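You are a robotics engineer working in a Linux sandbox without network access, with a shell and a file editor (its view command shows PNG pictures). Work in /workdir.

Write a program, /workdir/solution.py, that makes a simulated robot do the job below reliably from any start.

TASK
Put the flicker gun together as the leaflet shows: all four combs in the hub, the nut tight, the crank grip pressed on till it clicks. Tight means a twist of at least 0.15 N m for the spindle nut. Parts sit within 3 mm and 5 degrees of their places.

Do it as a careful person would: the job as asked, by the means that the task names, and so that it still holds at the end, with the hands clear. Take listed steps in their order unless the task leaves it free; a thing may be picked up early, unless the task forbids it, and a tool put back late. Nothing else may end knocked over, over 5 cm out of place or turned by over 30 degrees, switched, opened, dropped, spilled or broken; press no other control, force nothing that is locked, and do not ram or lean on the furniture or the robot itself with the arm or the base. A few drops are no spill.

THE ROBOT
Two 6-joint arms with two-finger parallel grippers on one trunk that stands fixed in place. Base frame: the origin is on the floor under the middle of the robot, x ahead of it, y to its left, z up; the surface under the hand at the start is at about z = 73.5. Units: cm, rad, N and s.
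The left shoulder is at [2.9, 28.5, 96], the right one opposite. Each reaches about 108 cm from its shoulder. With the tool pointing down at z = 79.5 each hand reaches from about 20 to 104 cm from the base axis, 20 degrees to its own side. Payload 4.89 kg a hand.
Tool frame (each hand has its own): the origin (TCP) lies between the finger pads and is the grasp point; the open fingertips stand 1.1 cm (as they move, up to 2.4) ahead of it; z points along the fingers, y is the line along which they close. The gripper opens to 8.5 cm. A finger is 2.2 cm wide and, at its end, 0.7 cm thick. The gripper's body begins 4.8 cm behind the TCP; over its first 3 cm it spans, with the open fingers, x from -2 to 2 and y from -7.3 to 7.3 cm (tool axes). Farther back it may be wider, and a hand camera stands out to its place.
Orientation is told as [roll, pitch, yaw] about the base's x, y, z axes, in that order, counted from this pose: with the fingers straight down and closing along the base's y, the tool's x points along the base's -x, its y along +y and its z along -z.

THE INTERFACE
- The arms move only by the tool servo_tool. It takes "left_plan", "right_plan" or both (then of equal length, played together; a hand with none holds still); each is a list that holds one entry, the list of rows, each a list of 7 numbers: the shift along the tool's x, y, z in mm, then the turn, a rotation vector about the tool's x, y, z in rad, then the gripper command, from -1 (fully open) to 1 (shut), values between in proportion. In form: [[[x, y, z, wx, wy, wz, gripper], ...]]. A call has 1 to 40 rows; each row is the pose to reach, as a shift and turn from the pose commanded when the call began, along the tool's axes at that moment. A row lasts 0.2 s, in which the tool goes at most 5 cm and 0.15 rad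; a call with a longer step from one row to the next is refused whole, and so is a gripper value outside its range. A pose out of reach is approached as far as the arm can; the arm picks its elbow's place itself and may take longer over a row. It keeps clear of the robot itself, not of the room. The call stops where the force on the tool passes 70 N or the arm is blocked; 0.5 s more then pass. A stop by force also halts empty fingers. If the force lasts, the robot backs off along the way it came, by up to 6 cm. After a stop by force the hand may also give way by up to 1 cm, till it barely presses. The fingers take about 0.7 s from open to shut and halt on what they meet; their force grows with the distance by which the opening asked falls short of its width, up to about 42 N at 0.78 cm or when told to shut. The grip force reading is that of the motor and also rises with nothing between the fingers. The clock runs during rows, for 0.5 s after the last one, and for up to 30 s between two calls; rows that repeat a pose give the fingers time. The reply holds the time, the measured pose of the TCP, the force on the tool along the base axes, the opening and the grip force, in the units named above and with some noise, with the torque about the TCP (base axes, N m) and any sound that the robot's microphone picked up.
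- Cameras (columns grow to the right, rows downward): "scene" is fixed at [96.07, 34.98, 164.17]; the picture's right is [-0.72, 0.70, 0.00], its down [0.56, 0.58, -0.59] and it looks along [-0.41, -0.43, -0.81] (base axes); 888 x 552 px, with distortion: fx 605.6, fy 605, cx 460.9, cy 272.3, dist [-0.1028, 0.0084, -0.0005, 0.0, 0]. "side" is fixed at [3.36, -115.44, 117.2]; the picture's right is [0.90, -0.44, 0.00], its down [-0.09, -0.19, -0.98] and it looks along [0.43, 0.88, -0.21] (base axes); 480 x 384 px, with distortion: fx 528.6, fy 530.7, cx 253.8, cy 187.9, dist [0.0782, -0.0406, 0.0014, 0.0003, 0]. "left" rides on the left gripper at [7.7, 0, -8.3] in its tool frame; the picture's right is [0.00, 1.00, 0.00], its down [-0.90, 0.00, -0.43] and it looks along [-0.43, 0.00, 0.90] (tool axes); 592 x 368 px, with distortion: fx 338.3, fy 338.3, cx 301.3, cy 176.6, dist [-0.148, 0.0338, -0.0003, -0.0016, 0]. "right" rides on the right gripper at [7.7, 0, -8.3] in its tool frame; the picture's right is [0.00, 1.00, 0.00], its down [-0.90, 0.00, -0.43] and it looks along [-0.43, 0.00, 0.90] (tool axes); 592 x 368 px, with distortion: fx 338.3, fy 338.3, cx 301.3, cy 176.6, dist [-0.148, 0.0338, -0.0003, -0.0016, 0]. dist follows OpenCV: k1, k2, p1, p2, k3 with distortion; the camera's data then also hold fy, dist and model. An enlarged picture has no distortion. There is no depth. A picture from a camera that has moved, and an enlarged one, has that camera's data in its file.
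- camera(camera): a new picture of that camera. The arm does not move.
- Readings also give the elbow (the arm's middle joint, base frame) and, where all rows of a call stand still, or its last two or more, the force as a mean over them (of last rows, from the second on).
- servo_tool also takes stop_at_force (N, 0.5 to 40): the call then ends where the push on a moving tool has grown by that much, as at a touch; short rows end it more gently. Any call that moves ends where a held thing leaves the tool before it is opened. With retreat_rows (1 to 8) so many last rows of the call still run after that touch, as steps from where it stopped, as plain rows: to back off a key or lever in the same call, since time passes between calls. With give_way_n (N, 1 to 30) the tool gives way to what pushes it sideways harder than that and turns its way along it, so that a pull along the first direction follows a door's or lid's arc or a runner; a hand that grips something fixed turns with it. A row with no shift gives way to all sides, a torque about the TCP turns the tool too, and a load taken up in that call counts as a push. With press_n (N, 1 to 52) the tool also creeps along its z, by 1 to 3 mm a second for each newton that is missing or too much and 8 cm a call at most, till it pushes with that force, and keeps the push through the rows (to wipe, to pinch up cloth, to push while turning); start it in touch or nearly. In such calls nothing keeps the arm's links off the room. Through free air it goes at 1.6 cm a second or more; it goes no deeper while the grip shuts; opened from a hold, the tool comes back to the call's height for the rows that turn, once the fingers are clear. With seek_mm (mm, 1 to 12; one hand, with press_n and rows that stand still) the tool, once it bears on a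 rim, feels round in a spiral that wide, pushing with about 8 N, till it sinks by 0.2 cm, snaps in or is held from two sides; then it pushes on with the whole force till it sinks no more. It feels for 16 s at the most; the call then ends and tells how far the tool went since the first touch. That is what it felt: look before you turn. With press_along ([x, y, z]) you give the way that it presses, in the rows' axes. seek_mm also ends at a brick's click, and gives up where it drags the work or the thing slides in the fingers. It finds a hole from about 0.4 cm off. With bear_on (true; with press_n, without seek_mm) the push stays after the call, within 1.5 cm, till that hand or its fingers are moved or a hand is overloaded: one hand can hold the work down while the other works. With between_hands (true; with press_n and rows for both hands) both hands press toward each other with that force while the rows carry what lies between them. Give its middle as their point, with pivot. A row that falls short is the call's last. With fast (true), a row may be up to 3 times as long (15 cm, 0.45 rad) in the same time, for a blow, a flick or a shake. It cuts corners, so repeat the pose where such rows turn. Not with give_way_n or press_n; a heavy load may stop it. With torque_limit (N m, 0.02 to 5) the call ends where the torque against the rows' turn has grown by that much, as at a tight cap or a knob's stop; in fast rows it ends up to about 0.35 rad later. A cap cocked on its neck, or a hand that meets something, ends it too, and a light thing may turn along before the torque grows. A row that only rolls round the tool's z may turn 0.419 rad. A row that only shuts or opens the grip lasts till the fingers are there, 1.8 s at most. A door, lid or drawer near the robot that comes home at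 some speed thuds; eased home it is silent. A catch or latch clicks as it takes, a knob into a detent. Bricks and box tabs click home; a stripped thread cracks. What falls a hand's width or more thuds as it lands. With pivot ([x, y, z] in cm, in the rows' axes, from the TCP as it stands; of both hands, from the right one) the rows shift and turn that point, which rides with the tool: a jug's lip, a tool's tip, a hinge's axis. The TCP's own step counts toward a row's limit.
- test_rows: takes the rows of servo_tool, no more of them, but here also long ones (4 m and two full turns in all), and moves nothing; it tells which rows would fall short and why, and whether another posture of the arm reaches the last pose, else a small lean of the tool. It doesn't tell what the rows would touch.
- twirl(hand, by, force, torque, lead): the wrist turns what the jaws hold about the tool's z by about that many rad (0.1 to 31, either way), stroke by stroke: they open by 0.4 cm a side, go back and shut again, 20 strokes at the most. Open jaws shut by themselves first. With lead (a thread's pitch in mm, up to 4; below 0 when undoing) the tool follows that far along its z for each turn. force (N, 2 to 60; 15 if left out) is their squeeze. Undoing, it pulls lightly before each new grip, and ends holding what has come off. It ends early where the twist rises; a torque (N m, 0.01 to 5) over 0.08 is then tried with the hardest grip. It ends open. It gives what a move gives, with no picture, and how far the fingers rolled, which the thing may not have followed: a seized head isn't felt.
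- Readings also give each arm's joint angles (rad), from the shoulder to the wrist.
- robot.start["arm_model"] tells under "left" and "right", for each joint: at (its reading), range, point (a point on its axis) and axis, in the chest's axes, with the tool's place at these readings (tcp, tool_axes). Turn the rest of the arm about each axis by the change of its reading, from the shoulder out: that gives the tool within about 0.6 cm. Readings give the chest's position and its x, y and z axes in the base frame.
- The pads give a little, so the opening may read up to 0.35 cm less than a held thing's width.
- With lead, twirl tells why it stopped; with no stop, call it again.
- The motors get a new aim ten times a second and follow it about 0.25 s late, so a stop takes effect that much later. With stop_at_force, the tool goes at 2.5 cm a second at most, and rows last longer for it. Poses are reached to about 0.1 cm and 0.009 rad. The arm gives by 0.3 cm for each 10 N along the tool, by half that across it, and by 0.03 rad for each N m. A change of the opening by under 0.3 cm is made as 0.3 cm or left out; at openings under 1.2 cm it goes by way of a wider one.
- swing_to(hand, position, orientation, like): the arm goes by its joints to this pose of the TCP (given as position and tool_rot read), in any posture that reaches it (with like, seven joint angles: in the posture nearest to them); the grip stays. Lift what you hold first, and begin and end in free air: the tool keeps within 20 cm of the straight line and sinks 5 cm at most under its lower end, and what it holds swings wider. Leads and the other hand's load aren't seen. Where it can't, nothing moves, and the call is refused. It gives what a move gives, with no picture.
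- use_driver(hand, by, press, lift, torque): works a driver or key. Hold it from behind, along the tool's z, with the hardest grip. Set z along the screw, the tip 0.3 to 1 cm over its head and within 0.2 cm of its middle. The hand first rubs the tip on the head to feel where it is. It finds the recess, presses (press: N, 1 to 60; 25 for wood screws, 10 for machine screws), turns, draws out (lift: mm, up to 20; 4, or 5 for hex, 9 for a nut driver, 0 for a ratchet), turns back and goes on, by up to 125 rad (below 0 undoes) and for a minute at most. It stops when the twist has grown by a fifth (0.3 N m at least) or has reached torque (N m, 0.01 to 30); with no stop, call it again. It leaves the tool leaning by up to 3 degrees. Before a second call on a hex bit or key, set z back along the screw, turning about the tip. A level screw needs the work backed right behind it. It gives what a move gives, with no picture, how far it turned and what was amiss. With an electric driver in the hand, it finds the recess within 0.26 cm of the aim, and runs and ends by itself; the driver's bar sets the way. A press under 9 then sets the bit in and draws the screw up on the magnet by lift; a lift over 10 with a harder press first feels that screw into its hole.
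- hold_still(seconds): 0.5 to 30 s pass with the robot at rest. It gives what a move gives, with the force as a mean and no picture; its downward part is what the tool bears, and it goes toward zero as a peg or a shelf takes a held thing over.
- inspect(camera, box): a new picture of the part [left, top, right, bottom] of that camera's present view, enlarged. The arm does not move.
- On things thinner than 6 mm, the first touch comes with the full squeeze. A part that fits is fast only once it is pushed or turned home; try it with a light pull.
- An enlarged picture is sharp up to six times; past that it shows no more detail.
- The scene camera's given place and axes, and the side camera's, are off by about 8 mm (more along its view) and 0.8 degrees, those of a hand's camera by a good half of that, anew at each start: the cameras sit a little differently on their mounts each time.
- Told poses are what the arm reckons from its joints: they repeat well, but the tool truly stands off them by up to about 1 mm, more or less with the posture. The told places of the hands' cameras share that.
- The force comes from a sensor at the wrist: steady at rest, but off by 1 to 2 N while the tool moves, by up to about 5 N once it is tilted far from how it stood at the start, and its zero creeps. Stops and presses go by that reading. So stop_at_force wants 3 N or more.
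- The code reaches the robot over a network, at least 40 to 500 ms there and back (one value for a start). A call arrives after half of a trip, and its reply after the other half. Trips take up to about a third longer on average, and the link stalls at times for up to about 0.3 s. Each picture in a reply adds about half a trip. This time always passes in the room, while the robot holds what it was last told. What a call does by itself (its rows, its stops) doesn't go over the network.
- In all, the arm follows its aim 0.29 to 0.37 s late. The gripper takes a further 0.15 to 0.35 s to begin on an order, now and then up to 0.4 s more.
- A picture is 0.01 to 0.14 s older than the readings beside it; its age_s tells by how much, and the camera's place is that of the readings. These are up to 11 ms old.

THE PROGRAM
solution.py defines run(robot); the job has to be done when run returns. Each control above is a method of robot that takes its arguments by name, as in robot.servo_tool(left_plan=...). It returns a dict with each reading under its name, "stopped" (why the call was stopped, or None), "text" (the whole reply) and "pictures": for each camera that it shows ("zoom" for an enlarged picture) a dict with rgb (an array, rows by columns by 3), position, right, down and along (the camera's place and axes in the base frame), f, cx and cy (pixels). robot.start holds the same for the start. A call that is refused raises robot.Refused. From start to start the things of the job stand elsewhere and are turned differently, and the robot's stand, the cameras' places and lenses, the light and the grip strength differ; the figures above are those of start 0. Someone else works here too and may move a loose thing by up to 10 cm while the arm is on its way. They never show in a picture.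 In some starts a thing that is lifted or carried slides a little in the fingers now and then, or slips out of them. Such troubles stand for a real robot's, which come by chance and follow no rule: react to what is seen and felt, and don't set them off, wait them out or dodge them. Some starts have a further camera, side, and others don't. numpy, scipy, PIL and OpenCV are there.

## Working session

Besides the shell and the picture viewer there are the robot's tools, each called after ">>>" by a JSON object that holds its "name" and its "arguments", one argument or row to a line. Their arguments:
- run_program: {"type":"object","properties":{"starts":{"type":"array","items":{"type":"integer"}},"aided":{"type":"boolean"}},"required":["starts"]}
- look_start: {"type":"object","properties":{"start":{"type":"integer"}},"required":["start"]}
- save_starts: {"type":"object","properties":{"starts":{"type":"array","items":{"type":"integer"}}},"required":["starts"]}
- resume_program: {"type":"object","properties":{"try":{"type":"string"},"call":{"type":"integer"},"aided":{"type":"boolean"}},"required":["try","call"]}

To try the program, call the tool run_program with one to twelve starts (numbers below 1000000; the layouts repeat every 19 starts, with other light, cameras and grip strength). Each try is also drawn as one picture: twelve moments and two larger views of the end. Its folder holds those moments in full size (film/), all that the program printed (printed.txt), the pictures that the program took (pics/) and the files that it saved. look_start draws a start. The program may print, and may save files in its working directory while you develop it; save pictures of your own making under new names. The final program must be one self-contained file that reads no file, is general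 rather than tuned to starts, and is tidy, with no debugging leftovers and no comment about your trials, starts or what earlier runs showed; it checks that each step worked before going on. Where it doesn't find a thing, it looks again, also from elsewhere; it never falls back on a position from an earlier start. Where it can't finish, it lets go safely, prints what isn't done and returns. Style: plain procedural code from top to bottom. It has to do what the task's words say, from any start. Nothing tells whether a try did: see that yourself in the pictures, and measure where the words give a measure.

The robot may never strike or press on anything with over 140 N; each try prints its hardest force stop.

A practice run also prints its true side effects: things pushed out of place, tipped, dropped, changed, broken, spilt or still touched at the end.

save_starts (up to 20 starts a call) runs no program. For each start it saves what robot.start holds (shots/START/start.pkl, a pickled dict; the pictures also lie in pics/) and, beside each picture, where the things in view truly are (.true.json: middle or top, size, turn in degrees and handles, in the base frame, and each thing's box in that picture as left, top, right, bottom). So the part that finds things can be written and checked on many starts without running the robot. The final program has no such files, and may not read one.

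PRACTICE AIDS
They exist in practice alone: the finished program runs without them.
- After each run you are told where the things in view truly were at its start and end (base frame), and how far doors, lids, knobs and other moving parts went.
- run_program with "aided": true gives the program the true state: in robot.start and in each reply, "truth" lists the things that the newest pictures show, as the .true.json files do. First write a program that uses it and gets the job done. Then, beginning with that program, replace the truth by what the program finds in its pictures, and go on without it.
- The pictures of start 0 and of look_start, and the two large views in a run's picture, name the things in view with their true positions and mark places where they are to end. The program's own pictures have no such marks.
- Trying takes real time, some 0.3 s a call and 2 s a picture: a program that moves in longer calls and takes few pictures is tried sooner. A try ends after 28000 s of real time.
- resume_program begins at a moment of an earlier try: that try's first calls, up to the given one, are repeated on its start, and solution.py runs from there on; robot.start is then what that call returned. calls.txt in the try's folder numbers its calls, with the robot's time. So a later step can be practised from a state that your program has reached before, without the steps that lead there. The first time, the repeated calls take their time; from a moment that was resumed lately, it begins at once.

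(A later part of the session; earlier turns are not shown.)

View /workdir/tmp/m.png

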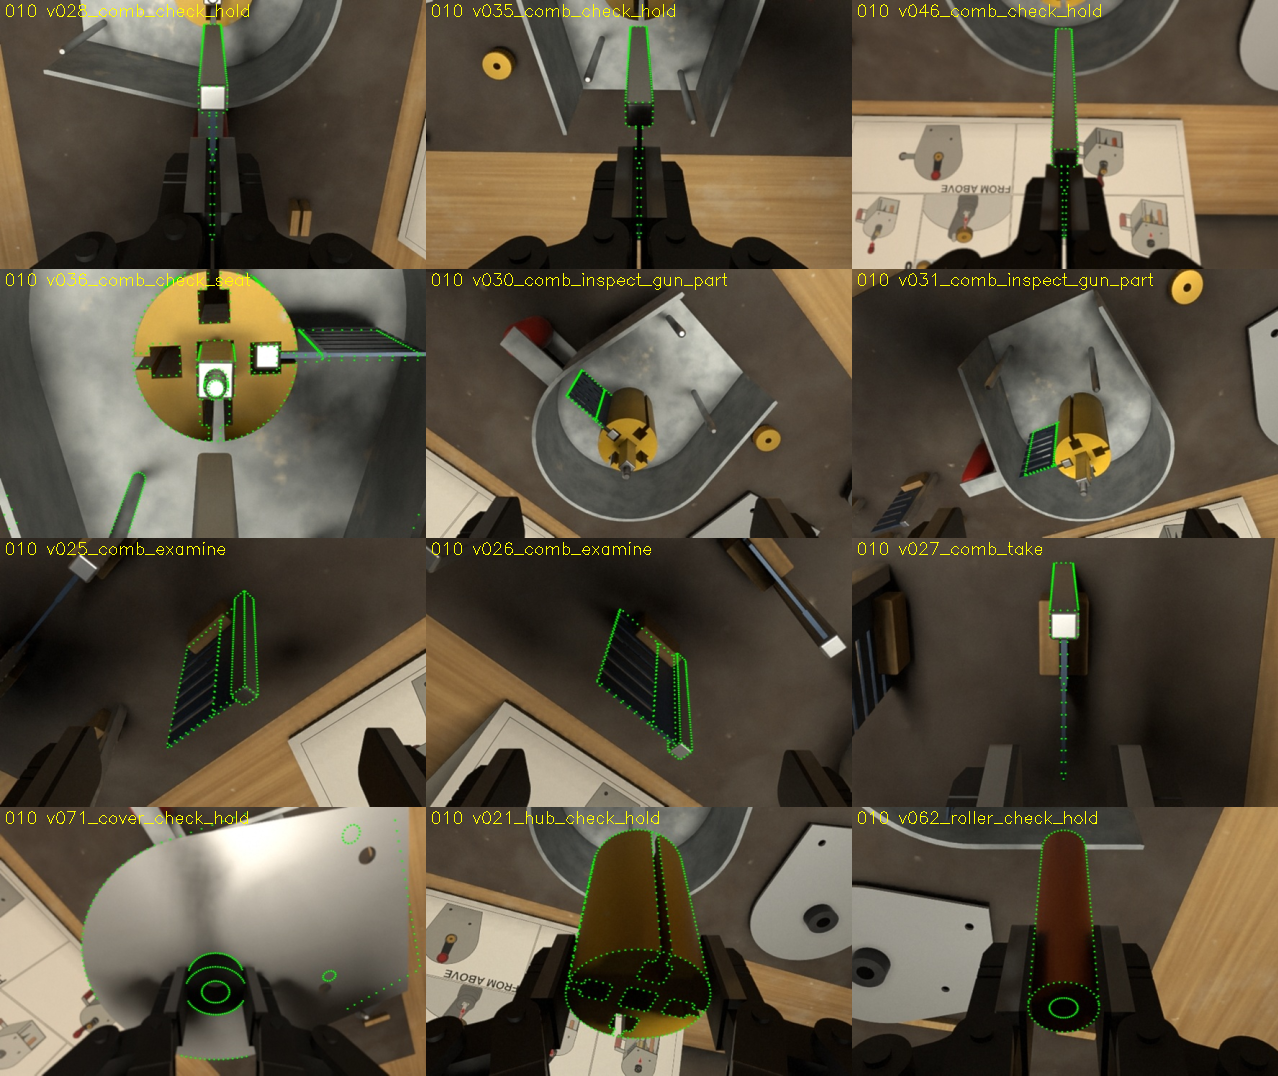

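```bash
cd /workdir; ls; ls dev runs; wc -l dev/*.py; cat dev/mk.sh; cat dev/p1_geom.py
```

```text
dev
pics
runs
shots
solution.py
start0
tmp
dev:
dbg.py
lib0.py
mk.sh
mos.py
off.py
old
p1_geom.py
p2_fit.py
p3_arm.py
p4_plan.py
p5_see.py
p6_job.py
t4.py
vis0.py

runs:
002_start17
003_start17
004_start17
005_start17
006_start1
007_start1
008_start1
009_start13
009_start4
010_start13
010_start4
   95 dev/dbg.py
   76 dev/lib0.py
   13 dev/mos.py
   38 dev/off.py
  267 dev/p1_geom.py
  169 dev/p2_fit.py
  201 dev/p3_arm.py
  149 dev/p4_plan.py
  113 dev/p5_see.py
  202 dev/p6_job.py
    6 dev/t4.py
  132 dev/vis0.py
 1461 total
#!/bin/bash
cd /workdir/dev; cat p[0-9]_*.py "$@" > ../solution.py; python3 -c "import ast;ast.parse(open('../solution.py').read())"
"""Put the flicker gun together: hub, four combs, roller, cover, crank, nut, grip.

Parts are found by fitting wire models to the hand cameras' pictures. Lengths are in cm,
angles in rad, and a pose is a 4 x 4 matrix in the base frame.
"""
from functools import lru_cache

import cv2
import numpy as np
from numpy.linalg import inv, norm
from scipy.spatial import ConvexHull
from scipy.spatial.transform import Rotation

PI = np.pi
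UP = np.array([0.0, 0.0, 1.0])


# ---------------------------------------------------------------- poses

def unit(v):
    return v / (norm(v, axis=-1, keepdims=True) + 1e-12)


def wrap(angle, period=2 * PI):
    return (angle + period / 2) % period - period / 2


def frame(point, axes):
    pose = np.eye(4)
    pose[:3, :3], pose[:3, 3] = axes, point
    return pose


def shift(x, y, z):
    return frame([x, y, z], np.eye(3))


def turn(x, y, z):
    return frame([0, 0, 0], Rotation.from_rotvec([x, y, z]).as_matrix())


def turned_about(point, x, y, z):
    return shift(*point) @ turn(x, y, z) @ shift(*-np.asarray(point))


def rotvec(pose):
    return Rotation.from_matrix(pose[:3, :3]).as_rotvec()


def apply(pose, points):
    return np.asarray(points, float) @ pose[:3, :3].T + pose[:3, 3]


def nudged(pose, twist, about):
    """The pose turned by twist[:3] about a point and shifted by twist[3:]."""
    return shift(*twist[3:]) @ turned_about(about, *twist[:3]) @ pose


def lean_of(axis):
    """The shortest turn that takes the vertical to this axis."""
    return unit(np.cross(UP, axis)) * np.arccos(np.clip(axis[2], -1, 1))


def tilt_of(pose):
    return np.arccos(np.clip(pose[2, 2], -1, 1))


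def heading(pose):
    upright = turn(*-lean_of(pose[:3, 2])) @ pose
    return np.arctan2(upright[1, 0], upright[0, 0])


DOWN = turn(0, PI, 0)


def pointing(point, yaw, pitch=0.0):
    """A tool pose with the fingers down."""
    return shift(*point) @ turn(0, 0, yaw) @ turn(0, pitch, 0) @ DOWN


# ---------------------------------------------------------------- wire models
# A model holds edge samples (point, direction, the normals of the two faces that meet there,
# length) and convex hulls that hide what lies behind them.

def circle(radius, x=0.0, y=0.0, sides=40):
    a = np.arange(sides) * 2 * PI / sides
    return np.c_[x + radius * np.cos(a), y + radius * np.sin(a)]


def rectangle(x0, x1, y0, y1):
    return np.array([[x0, y0], [x1, y0], [x1, y1], [x0, y1]], float)


def square(side):
    return rectangle(-side / 2, side / 2, -side / 2, side / 2)


def at_height(outline, z):
    return np.c_[outline, np.full(len(outline), z)]


def sample_edges(a, b, n1, n2, gap):
    length = norm(b - a, axis=1)
    count = np.ceil(length / gap).astype(int)
    i = np.repeat(np.arange(len(a)), count)
    part = np.concatenate([(np.arange(c) + 0.5) / c for c in count])[:, None]
    n1, n2 = np.broadcast_to(n1, a.shape), np.broadcast_to(n2, a.shape)
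    return np.hstack([a[i] + part * (b - a)[i], unit(b - a)[i], n1[i], n2[i], (length / count)[i, None]])


def hull(points):
    return np.unique(np.round(ConvexHull(points).equations, 4), axis=0)


def solid(rings, gap=0.25, foot=True, top=True):
    """A convex body through closed outlines, listed from its foot up."""
    ahead = [np.roll(ring, -1, 0) for ring in rings]
    sides = [unit(np.cross(b - a, above - a)) for a, b, above in zip(rings, ahead, rings[1:])]
    faces = [-UP if foot else sides[0]] + sides + [UP if top else sides[-1]]
    edges = [sample_edges(ring, ahead[k], faces[k], faces[k + 1], gap) for k, ring in enumerate(rings)]
    edges += [sample_edges(rings[k], rings[k + 1], np.roll(n, 1, 0), n, gap) for k, n in enumerate(sides)]
    return {"edges": np.vstack(edges), "hulls": [hull(np.vstack(rings))]}


def prism(outline, z0, z1, gap=0.25):
    return solid([at_height(outline, z0), at_height(outline, z1)], gap)


def lathe(profile, x=0.0, y=0.0, sides=40, **options):
    return solid([at_height(circle(r, x, y, sides), z) for r, z in profile], **options)


def line(points, normal, gap=0.25):
    """An edge drawn on a face, seen whenever that face is."""
    points, normal = np.asarray(points, float), np.asarray(normal, float)
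    return {"edges": sample_edges(points[:-1], points[1:], normal, normal / 2, gap), "hulls": []}


def hole(outline, z, side=1):
    return line(at_height(np.vstack([outline, outline[:1]]), z), side * UP)


def moved_hulls(hulls, pose):
    return [planes @ inv(pose) for planes in hulls]


def moved(model, pose):
    e = model["edges"]
    vectors = [e[:, k:k + 3] @ pose[:3, :3].T for k in (3, 6, 9)]
    return {"edges": np.hstack([apply(pose, e[:, :3]), *vectors, e[:, 12:]]),
            "hulls": moved_hulls(model["hulls"], pose)}


def joined(*models):
    return {"edges": np.vstack([m["edges"] for m in models]), "hulls": sum((m["hulls"] for m in models), [])}


def drum_outline(radius, half_mouth, depth=11.0):
    reach = np.arctan2(half_mouth, -depth) - np.arccos(radius / np.hypot(depth, half_mouth))
    a = np.linspace(-reach, reach, 40)
    return np.vstack([[-depth, -half_mouth], radius * np.c_[np.cos(a), np.sin(a)], [-depth, half_mouth]])


# Every part has its origin at its foot, on the axis that it is put on by.
ROLLER_PIN, OTHER_PIN, CRANK_PIN = (-6.09, 3.4), (-9.19, -3.8), (6.2, 0.0)
SLOT_RADIUS = 1.52
BOARD_OUTLINE, BOARD_THICKNESS = rectangle(-18, 18, -45, 45), 0.9
HOLDERS = [(x, y) for x in (2.0, 9.5) for y in (-20.5, -32.5)]


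def drum_model():
    pins = [lathe([(0.3, 0.3), (0.3, 9.7), (0.15, 10.0)], x, y, 16, gap=0.4) for x, y in (ROLLER_PIN, OTHER_PIN)]
    wall = drum_outline(7.9, 5.6)[[0, 1, 7, 14, 20, 27, 34, 40, 41]]
    panels = [hull(np.vstack([at_height(np.array([a, b]) * k, z) for k in (0.96, 1) for z in (0, 8.8)]))
              for a, b in zip(wall, wall[1:])]
    return joined(line(at_height(drum_outline(7.9, 5.6), 8.9), UP, 0.5),
                  line(at_height(drum_outline(7.59, 5.27), 8.9), UP, 0.5),
                  line([[-11, -5.27, 0.29], [-11, 5.27, 0.29]], UP, 0.4),
                  line([[0.91, -8.1, 7.92], [0.91, -12.52, 7.92], [-0.91, -12.52, 7.92], [-0.91, -8.1, 7.92]], UP),
                  prism(square(0.97), 0.3, 12.3, 0.3), lathe([(0.3, 12.3), (0.3, 13.4), (0.2, 13.51)], sides=16),
                  *pins, {"edges": np.zeros((0, 13)), "hulls": panels})


def hub_model():
    slot = np.array([[2.49, 0.186], [1.983, 0.186], [1.983, 0.463], [1.058, 0.463]])
    slot = np.vstack([slot, slot[::-1] * [1, -1]])
    quarter = joined(line(at_height(slot, 8.4), UP), line(at_height(slot, 0), -UP),
                     *[line([[2.5, y, 0], [2.5, y, 8.4]], [1, 0, 0], 0.4) for y in (-0.186, 0.186)])
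    return joined(lathe([(2.5, 0), (2.5, 8.4)]), hole(square(1.105), 8.4), hole(square(1.105), 0, -1),
                  *[moved(quarter, turn(0, 0, k * PI / 2)) for k in range(4)])


def comb_model():
    return joined(prism(square(0.77), 0, 8.4, 0.2), prism(rectangle(0.39, 1.8, -0.1, 0.1), 0.2, 8.2, 0.4),
                  prism(rectangle(1.8, 4.9, -0.06, 0.06), 0.2, 8.2, 0.4))


def roller_model():
    return joined(lathe([(0.9, 0), (0.9, 8.4)]), hole(circle(0.36), 8.4), hole(circle(0.36), 0, -1))


def cover_model():
    return joined(prism(drum_outline(7.91, 5.6), 0, 0.3, 0.5), lathe([(1.69, 0.3), (1.69, 1.7)]),
                  hole(circle(0.767), 1.7),
                  *[hole(circle(0.383, x, y, 16), 0.3) for x, y in (ROLLER_PIN, OTHER_PIN)])


def crank_model():
    a, b = np.linspace(-1.522, 1.522, 14), np.linspace(1.522, 2 * PI - 1.522, 18)
    arm = np.vstack([CRANK_PIN + 1.09 * np.c_[np.cos(a), np.sin(a)], 1.39 * np.c_[np.cos(b), np.sin(b)]])
    return joined(prism(arm, 0, 1.0), lathe([(1.34, 1.0), (1.34, 1.8)]), hole(square(1.095), 1.8),
                  hole(square(1.095), 0, -1), lathe([(0.4, 1.0), (0.4, 2.0), (0.255, 2.2)], *CRANK_PIN, 20))


def nut_model():
    return joined(lathe([(0.8, 0), (0.8, 0.5)], top=False), lathe([(1.31, 0.5), (1.31, 1.5), (1.22, 1.6)]),
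                  hole(circle(0.333), 1.6), hole(circle(0.333), 0, -1))


def grip_model():
    return joined(lathe([(1.1, 0), (1.1, 1.4)], top=False), hole(circle(0.43), 0, -1),
                  lathe([(1.1, 1.4), (1.55, 3.0), (1.55, 4.3), (1.1, 4.9)], foot=False))


def board_model():
    """The work board with its battens and comb holders; the origin is the middle of its top."""
    battens = [prism(rectangle(x0, x1, y - 0.5, y + 0.5), 0, 0.8, 0.4)
               for x0, x1, y in ((-15, -11, 26), (-15, -11, 31.6), (-3, 9, 22), (-3, 9, 33.2))]
    cheeks = [prism(rectangle(x + dx - 0.4, x + dx + 0.4, y - 4.2, y - 1.2), 0, 2.0, 0.4)
              for x, y in HOLDERS for dx in (-0.55, 0.55)]
    return joined(line(at_height(np.vstack([BOARD_OUTLINE, BOARD_OUTLINE[0]]), 0), UP, 1.0), *battens, *cheeks)


MODELS = {"drum": drum_model(), "hub": hub_model(), "comb": comb_model(), "roller": roller_model(),
          "cover": cover_model(), "crank": crank_model(), "nut": nut_model(), "grip": grip_model(),
          "board": board_model()}


def fingertip(opening):
    """How far the fingertips stand ahead of the TCP."""
    return np.sqrt(5.715 ** 2 - (opening / 2 - 0.5) ** 2) - 3.24


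def box(x0, x1, y0, y1, z0, z1):
    return np.array([[x, y, z] for x in (x0, x1) for y in (y0, y1) for z in (z0, z1)], float)


def gripper_corners(opening):
    """Convex pieces of the hand in the tool frame: six of the fingers, then the body and what it carries."""
    y, tip = opening / 2, fingertip(opening)
    finger = [box(-1.12, 1.12, y, y + 0.8, tip - 3.8, tip),
              np.vstack([box(-0.8, 0.8, y + 0.5, y + 1.3, tip - 1.0, tip - 0.9),
                         box(-1.4, 1.4, y + 0.2, y + 1.8, tip - 4.5, tip - 3.4)]),
              np.vstack([box(-2, 2, y + 0.1, y + 3.1, tip - 5.5, tip - 3.7), box(-2, 2, 0.6, 6.4, -8.5, -7.5)])]
    return finger + [piece * [1, -1, 1] for piece in finger] + [
        box(-3.9, 3.9, -4.5, 4.5, -19, -7.0), box(3.9, 10.0, -3.2, 3.2, -13, -7.4), box(-6, -3.9, -3, 3, -13.5, -8.5)]


@lru_cache(None)
def gripper_hulls(opening):
    return [hull(piece) for piece in gripper_corners(opening)]


def points_of(name, pose):
    return apply(pose, MODELS[name]["edges"][::5, :3])
```

```bash
cd /workdir; cat dev/p2_fit.py dev/p3_arm.py
```

```text
# ---------------------------------------------------------------- fitting models to pictures

def project(view, points):
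    local = apply(inv(view["camera"]), points)
    return local[..., :2] / np.maximum(local[..., 2:], 0.1) * view["f"] + view["centre"]


def point_at(view, pixel, z):
    """Where the ray through a pixel meets the height z."""
    eye = view["camera"][:3, 3]
    ray = view["camera"][:3, :3] @ np.append((np.asarray(pixel) - view["centre"]) / view["f"], 1)
    return eye + ray * (z - eye[2]) / ray[2]


def hidden(points, eye, hulls):
    covered = np.zeros(len(points), bool)
    for planes in hulls:
        here = points @ planes[:, :3].T + planes[:, 3] + 0.03
        there = planes[:, :3] @ eye + planes[:, 3] + 0.03
        crossing = here / (here - there + 1e-12)
        enters = np.where(here > there, crossing, 0).max(1)
        leaves = np.where(here > there, 1, crossing).min(1)
        covered |= np.maximum(enters, 0) < np.minimum(leaves, 1)
    return covered


def visible_edges(model, pose, view):
    """The model's edge samples that show in the view: points, pixels, normals and lengths in pixels."""
    edges, eye = model["edges"], view["camera"][:3, 3]
    own_eye = apply(inv(pose), eye)
    sight = own_eye - edges[:, :3]
    first, second = (sight * edges[:, 6:9]).sum(1) > 0, (sight * edges[:, 9:12]).sum(1) > 0
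    sharp = (edges[:, 6:9] * edges[:, 9:12]).sum(1) < 0.75
    edges = edges[(first ^ second) | (first & second & sharp)]
    pixels = project(view, apply(pose, edges[:, :3]))
    edges = edges[((pixels > 4) & (pixels < view["size"] - 5)).all(1)]
    edges = edges[~hidden(edges[:, :3], own_eye, model["hulls"])]
    edges = edges[~hidden(apply(pose, edges[:, :3]), eye, view["blockers"])]
    points = apply(pose, edges[:, :3])
    pixels = project(view, points)
    run = project(view, apply(pose, edges[:, :3] + 0.01 * edges[:, 3:6])) - pixels
    return points, pixels, unit(run)[:, ::-1] * [1, -1], norm(run, axis=1) * 100 * edges[:, 12]


def add_gradients(view):
    smooth = cv2.GaussianBlur(np.sqrt(view["rgb"].astype(np.float32) + 8), (0, 0), view["blur"])
    view["gx"] = cv2.Sobel(smooth, cv2.CV_32F, 1, 0, scale=1 / 8)
    view["gy"] = cv2.Sobel(smooth, cv2.CV_32F, 0, 1, scale=1 / 8)
    view["noise"] = max(float(np.percentile(norm(view["gx"], axis=2), 40)), 0.01)


def nearest_edges(view, pixels, normals, reach):
    """For each pixel the offset along its normal to a picture edge that runs its way, and how clear that is."""
    steps = np.arange(-reach - 1, reach + 2.0)
    probes = (pixels[:, None] + steps[:, None] * normals[:, None]).astype(np.float32)
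    gx, gy = (cv2.remap(view[g], probes[..., 0], probes[..., 1], cv2.INTER_LINEAR) for g in ("gx", "gy"))
    nx, ny = normals[:, None, :1], normals[:, None, 1:]
    across, along = norm(gx * nx + gy * ny, axis=2), norm(gx * ny - gy * nx, axis=2)
    before, peak, after = across[:, :-2], across[:, 1:-1], across[:, 2:]
    is_edge = (peak >= before) & (peak > after) & (along[:, 1:-1] < 0.45 * peak)
    clear = is_edge * peak ** 2 / (peak ** 2 + (3 * view["noise"]) ** 2)
    best = np.arange(len(pixels)), (clear * peak ** 0.25 * np.exp(-(steps[1:-1] / reach) ** 2)).argmax(1)
    fine = 0.5 * (before - after)[best] / np.minimum((before - 2 * peak + after)[best], -1e-9)
    return steps[1:-1][best[1]] + fine * is_edge[best], clear[best]


def edge_equations(model, pose, view, reach):
    """Edge points, how their pixels move along the normals per cm, the offsets found, and weights."""
    points, pixels, normals, lengths = visible_edges(model, pose, view)
    if not len(points):
        return points, points, lengths, lengths
    offsets, clear = nearest_edges(view, pixels, normals, reach)
    local = apply(inv(view["camera"]), points)
    slope = np.c_[normals, -(normals * local[:, :2]).sum(1) / local[:, 2]] * view["f"] / local[:, 2:]
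    return points, slope @ view["camera"][:3, :3].T, offsets, clear * np.minimum(lengths / 5, 1)


def robust_solution(rows, offsets, weights, reach, stiffness, pull):
    step = np.zeros(rows.shape[1])
    for scale in np.geomspace(reach, max(0.7, reach / 5), 6):
        w = weights / (1 + ((rows @ step - offsets) / scale) ** 2) ** 2
        step = np.linalg.solve(rows.T @ (rows * w[:, None]) + np.diag(stiffness),
                               rows.T @ (w * offsets) + stiffness * pull)
    return step


def middle(model):
    return (model["edges"][:, :3].min(0) + model["edges"][:, :3].max(0)) / 2


FREE = np.array([0.3, 0.3, 0.3, 1.0, 1.0, 1.0])
LEVEL = np.array([1e-5, 1e-5, 0.3, 1.0, 1.0, 1.0])
TIGHT = np.array([0.002, 0.002, 0.002, 0.01, 0.01, 0.01])


def refine(model, pose, views, leeway=FREE, reaches=(10, 6, 4, 3)):
    """Move the model onto the edges in the views; leeway is its freedom to turn and shift."""
    gone = np.zeros(6)
    for reach in reaches:
        centre = apply(pose, middle(model))
        found = [edge_equations(model, pose, view, reach) for view in views]
        points, slopes, offsets, weights = (np.concatenate(column) for column in zip(*found))
        rows = np.c_[np.cross(points - centre, slopes), slopes]
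        step = robust_solution(rows, offsets, weights, reach, 4 / leeway ** 2, -gone)
        gone += step
        pose = nudged(pose, step, centre)
    return pose


def support(model, pose, view):
    """The share of the model's visible edges that the picture bears out."""
    _, pixels, normals, lengths = visible_edges(model, pose, view)
    if lengths.sum() < 60:
        return 0.0
    offsets, clear = nearest_edges(view, pixels, normals, 3)
    return float((lengths * clear * np.exp(-(offsets / (2 * view["blur"])) ** 2)).sum() / lengths.sum())


def edge_maps(view, cell):
    """Edge strength in twelve directions, pooled over cells of that many pixels."""
    if ("maps", cell) not in view:
        gx, gy = view["gx"], view["gy"]
        xx, xy, yy = ((a * b).sum(2) for a, b in ((gx, gx), (gx, gy), (gy, gy)))
        maps = []
        for a in np.arange(12) * PI / 12:
            across = xx * np.cos(a) ** 2 + xy * np.sin(2 * a) + yy * np.sin(a) ** 2
            aligned = np.maximum(across - 7 * (xx + yy - across), 0) / (xx + yy + (4 * view["noise"]) ** 2)
            pooled = cv2.dilate(cv2.blur(aligned.astype(np.float32), (3, 3)), np.ones((cell + 1, cell + 1)))
            maps.append(cv2.GaussianBlur(pooled[cell // 2::cell, cell // 2::cell], (0, 0), 0.6))
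        view["maps", cell] = np.array(maps) - 0.6 * np.mean(maps, 0)
    return view["maps", cell]


def slide_scores(model, pose, view, cells, cell):
    """How well the model's edges match for each shift in the picture of up to so many cells."""
    _, pixels, normals, lengths = visible_edges(model, pose, view)
    if lengths.sum() < 40:
        return np.zeros((2 * cells + 1,) * 2)
    chosen = np.searchsorted(np.cumsum(lengths), (np.arange(120) + 0.5) / 120 * lengths.sum())
    direction = np.round(np.arctan2(normals[chosen, 1], normals[chosen, 0]) * 12 / PI).astype(int) % 12
    column, row = (pixels[chosen] // cell).astype(int).T
    padded = np.pad(edge_maps(view, cell), [(0, 0), (cells, cells + 1), (cells, cells + 1)])
    windows = np.lib.stride_tricks.sliding_window_view(padded, (2 * cells + 1,) * 2, (1, 2))
    return windows[direction, row, column].mean(0)


def best_support(model, poses, views):
    supports = [np.mean([support(model, pose, view) for view in views]) for pose in poses]
    return poses[int(np.argmax(supports))], max(supports)


def match(model, guesses, views, span, leeway=FREE, keep=6):
    """The best pose near any of the guesses, and its support; span is how far to search in x, y and z."""
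    cell, ranked = 6, []
    centre = np.mean([apply(guess, middle(model)) for guess in guesses], 0)
    step = max(min(cell * norm(centre - view["camera"][:3, 3]) / view["f"] for view in views), max(span) / 25)
    grid = np.stack(np.meshgrid(*[np.arange(-(s // step), s // step + 1) * step for s in span]), -1).reshape(-1, 3)
    slides = [np.clip(np.round((project(view, centre + grid) - project(view, centre)) / cell), -50, 50).astype(int)
              for view in views]
    for guess in guesses:
        scores = -0.02 * (grid ** 2).sum(1) / (max(span) + step) ** 2
        for view, slide in zip(views, slides):
            cells = np.abs(slide).max()
            scores += slide_scores(model, guess, view, cells, cell)[slide[:, 1] + cells, slide[:, 0] + cells]
        ranked.append((scores.max(), shift(*grid[scores.argmax()]) @ guess))
    ranked.sort(key=lambda entry: -entry[0])
    return best_support(model, [refine(model, pose, views, leeway, (16, 10, 6, 4, 3)) for _, pose in ranked[:keep]], views)


# ---------------------------------------------------------------- the arms and their cameras

SIDE = {"left": 1, "right": -1}
FULL_OPENING = 8.52
MAX_STRETCH, MAX_ROLL, MAX_TILT = 81.0, 3.0, 1.1
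CAMERA_PITCH = 0.445
CAMERA = frame([7.7, 0, -8.3], np.array([[0, -np.cos(CAMERA_PITCH), -np.sin(CAMERA_PITCH)], [1, 0, 0],
                                         [0, -np.sin(CAMERA_PITCH), np.cos(CAMERA_PITCH)]]))
TABLE = 73.5
state = {}


class Trouble(Exception):
    """A step didn't work; the text says what was seen or felt."""


def call(control, **arguments):
    reply = getattr(state["robot"], control)(**arguments)
    if "left_position" in reply:
        state["reply"] = reply
    return reply


def reading(hand, name):
    return np.array(state["reply"][f"{hand}_{name}"], float)


def tool_pose(hand):
    axes = Rotation.from_euler("xyz", reading(hand, "tool_rot")).as_matrix()
    return frame(reading(hand, "position"), axes) @ DOWN


def wrist(hand, point, direction):
    """For a TCP and the way the fingers point: the arm's stretch, the wrist's outward axis and its joints' places."""
    last = point - 24.2 * direction
    x, y, _ = np.moveaxis(last - state[hand]["shoulder"], -1, 0)
    bearing = np.arctan2(y, x) + SIDE[hand] * np.arcsin(np.minimum(13.4 / np.hypot(x, y), 1))
    across = np.stack([-np.sin(bearing), np.cos(bearing), 0 * bearing], -1)
    outward = unit(np.cross(direction, across))
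    first = last - 10 * outward + SIDE[hand] * 13.4 * across
    return norm(first - state[hand]["shoulder"], axis=-1), outward, np.stack([first, last - 10 * outward, last], -2)


def wrist_roll(hand, tool):
    outward = wrist(hand, tool[..., :3, 3], tool[..., :3, 2])[1]
    return np.arctan2((outward * tool[..., :3, 1]).sum(-1), -(outward * tool[..., :3, 0]).sum(-1))


def strain(hand, tools):
    """How awkward each of these tool poses is for the arm; infinite where the arm can't take it."""
    stretch, _, joints = wrist(hand, tools[..., :3, 3], tools[..., :3, 2])
    roll, tilt = wrist_roll(hand, tools), np.arccos(np.clip(-tools[..., 2, 2], -1, 1))
    possible = ((stretch < MAX_STRETCH) & (stretch > 18) & (np.abs(roll) < MAX_ROLL) & (tilt < MAX_TILT)
                & (joints[..., 1:, 0].min(-1) > 17) & (joints[..., 2].min(-1) > TABLE + 9))
    cost = (tilt / 0.6) ** 2 + (np.maximum(stretch - 77, 0) / 6) ** 2 + 0.2 * (roll / MAX_ROLL) ** 2
    return np.where(possible, cost, np.inf)


def posed(hand, point, lean, roll):
    """The tool pose with this lean and wrist roll, leaned outward as much more as it takes to reach the point."""
    for _ in range(120):
        direction = -turn(*lean)[:3, 2]
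        stretch, outward, _ = wrist(hand, point, direction)
        if stretch < MAX_STRETCH + 0.3:
            break
        lean = lean + 0.005 * unit(np.cross(outward, UP))
    x = -outward * np.cos(roll) - np.cross(direction, outward) * np.sin(roll)
    return frame(point, np.c_[x, np.cross(direction, x), direction])


def path(hand, start, goal, step):
    """Tool poses on the line from start to goal; the wrist turns the way that stays inside its range."""
    ends = np.array([[*pose[:3, 3], *lean_of(-pose[:3, 2]), wrist_roll(hand, pose)] for pose in (start, goal)])
    count = int(norm(goal[:3, 3] - start[:3, 3]) / step) + 1
    while True:
        poses = [posed(hand, p[:3], p[3:6], p[6]) for p in np.linspace(*ends, count + 1)[1:]]
        widest = max(norm(rotvec(inv(a) @ b)) for a, b in zip([start] + poses, poses))
        if widest < 0.135 or count > 80:
            return poses
        count = int(count * widest / 0.13) + 1


def rows_for(hand, start, poses):
    steps = [inv(start) @ pose for pose in poses]
    return [[[*map(float, 10 * s[:3, 3]), *map(float, rotvec(s)), state[hand]["grip"]] for s in steps]]


def follow(hand, poses, **options):
    """Play the poses in as many calls as they take, and give the last reply."""
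    start = tool_pose(hand)
    while poses:
        turned = np.cumsum([norm(rotvec(inv(a) @ b)) for a, b in zip([start] + poses, poses)])
        count = min(int((turned < 2.9).sum()), 40)
        reply = call("servo_tool", **{hand + "_plan": rows_for(hand, start, poses[:count])}, **options)
        if reply["stopped"]:
            break
        start, poses = poses[count - 1], poses[count:]
    return reply


def move(hand, goal, step=3.5, **options):
    return follow(hand, path(hand, tool_pose(hand), goal, step), **options)


def move_by(hand, offset, step=1.5, **options):
    return move(hand, shift(*offset) @ tool_pose(hand), step, **options)


def set_opening(hand, opening):
    grip = float(np.clip(1 - 2 * opening / FULL_OPENING, -1, 1))
    if grip != state[hand]["grip"]:
        state[hand]["grip"] = grip
        follow(hand, [tool_pose(hand)])
    return float(reading(hand, "width"))


def hand_points(hand):
    """Corners of the hand and points of what it holds, in the tool frame."""
    points = np.vstack(gripper_corners(float(reading(hand, "width"))))
    held = state[hand]["held"]
    return np.vstack([points, points_of(held["name"], held["pose"])]) if held else points


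def travel(hand, goal):
    """Go to the goal with the hand and its load above everything on the table on the way."""
    start, points = tool_pose(hand), hand_points(hand)
    hang = max(pose[2, 3] - apply(pose, points)[:, 2].min() for pose in [start] + path(hand, start, goal, 10))
    poses = [start]
    for end in (start, goal):
        above = shift(0, 0, max(state["ceiling"] + hang - end[2, 3], 0)) @ end
        poses += path(hand, poses[-1], above, 3.5)
    reply = follow(hand, poses[1:] + poses[-1:])
    if not reply["stopped"] and above[2, 3] > goal[2, 3] + 0.1:
        reply = move(hand, goal, 1.0, stop_at_force=12)
    miss = norm(reading(hand, "position") - goal[:3, 3])
    if reply["stopped"] or miss > 1.5:
        raise Trouble(f"the {hand} arm stopped {miss:.1f} cm short of its goal: {reply['stopped']}")


def park(hand):
    rest = posed(hand, np.array([42.0, 56 * SIDE[hand], 108]), np.zeros(3), 0)
    if norm(reading(hand, "position") - rest[:3, 3]) > 3:
        travel(hand, rest)


def use(hand):
    """Make room for this hand."""
    for other in SIDE:
        if other != hand:
            park(other)


def settle(hand, goal, point=(0, 0, 0), within=0.03):
    """Correct the pose until a point of the tool frame is at its goal sideways."""
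    for _ in range(5):
        now = tool_pose(hand)
        miss = apply(goal, point) - apply(now, point)
        angle = norm(rotvec(inv(now) @ goal))
        if norm(miss[:2]) < within and abs(miss[2]) < 0.12 and angle < 0.009:
            break
        move(hand, goal if angle >= 0.009 else shift(*miss) @ now)


def look(hand, points, margin=0.0):
    """An enlarged picture that frames the points, with the margin in cm around them."""
    lens = state[hand]["lens"]
    size = np.array(lens["rgb"].shape[1::-1])
    local = apply(inv(tool_pose(hand) @ state[hand]["mount"]), np.reshape(points, (-1, 3)))
    depth = np.maximum(local[:, 2:], 1)
    rays = np.clip(local[:, :2] / depth, -1.1, 1.1)
    r2 = (rays ** 2).sum(1, keepdims=True)
    k1, k2 = lens["dist"][:2]
    pixels = rays * (1 + k1 * r2 + k2 * r2 ** 2) * lens["f"] + [lens["cx"], lens["cy"]]
    rim = margin * lens["f"] / depth
    low, high = np.clip((pixels - rim).min(0), 0, size), np.clip((pixels + rim).max(0), 0, size)
    half = np.clip(((high - low) / size).max(), 0.2, 1) * size / 2
    centre = np.clip((low + high) / 2, half, size - half)
    box = [int(round(v)) for v in (*(centre - half), *(centre + half))]
    picture = call("inspect", camera=hand, box=box)["pictures"]["zoom"]
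    axes = Rotation.from_matrix(np.array([picture["right"], picture["down"], picture["along"]]).T).as_matrix()
    tool = frame(picture["position"], axes) @ inv(CAMERA)
    view = {"rgb": picture["rgb"], "size": np.array(picture["rgb"].shape[1::-1]), "f": picture["f"],
            "centre": np.array([picture["cx"], picture["cy"]]), "tool": tool, "blur": 1.0,
            "camera": tool @ state[hand]["mount"],
            "blockers": moved_hulls(gripper_hulls(round(float(reading(hand, "width")), 1))[:6], tool)}
    add_gradients(view)
    return view


def behind(view, things):
    """The view, with these things taken to hide what lies behind them."""
    hulls = [planes for thing in things for planes in moved_hulls(MODELS[thing["name"]]["hulls"], thing["pose"])]
    return {**view, "blockers": view["blockers"] + hulls}


def viewpoint(point, distance, yaw, slant):
    """The tool pose whose camera looks at the point from that far, slanted from the vertical."""
    tool = pointing(point, yaw, CAMERA_PITCH - slant)
    return shift(*(point - apply(tool @ CAMERA, [0, 0, distance]))) @ tool
```

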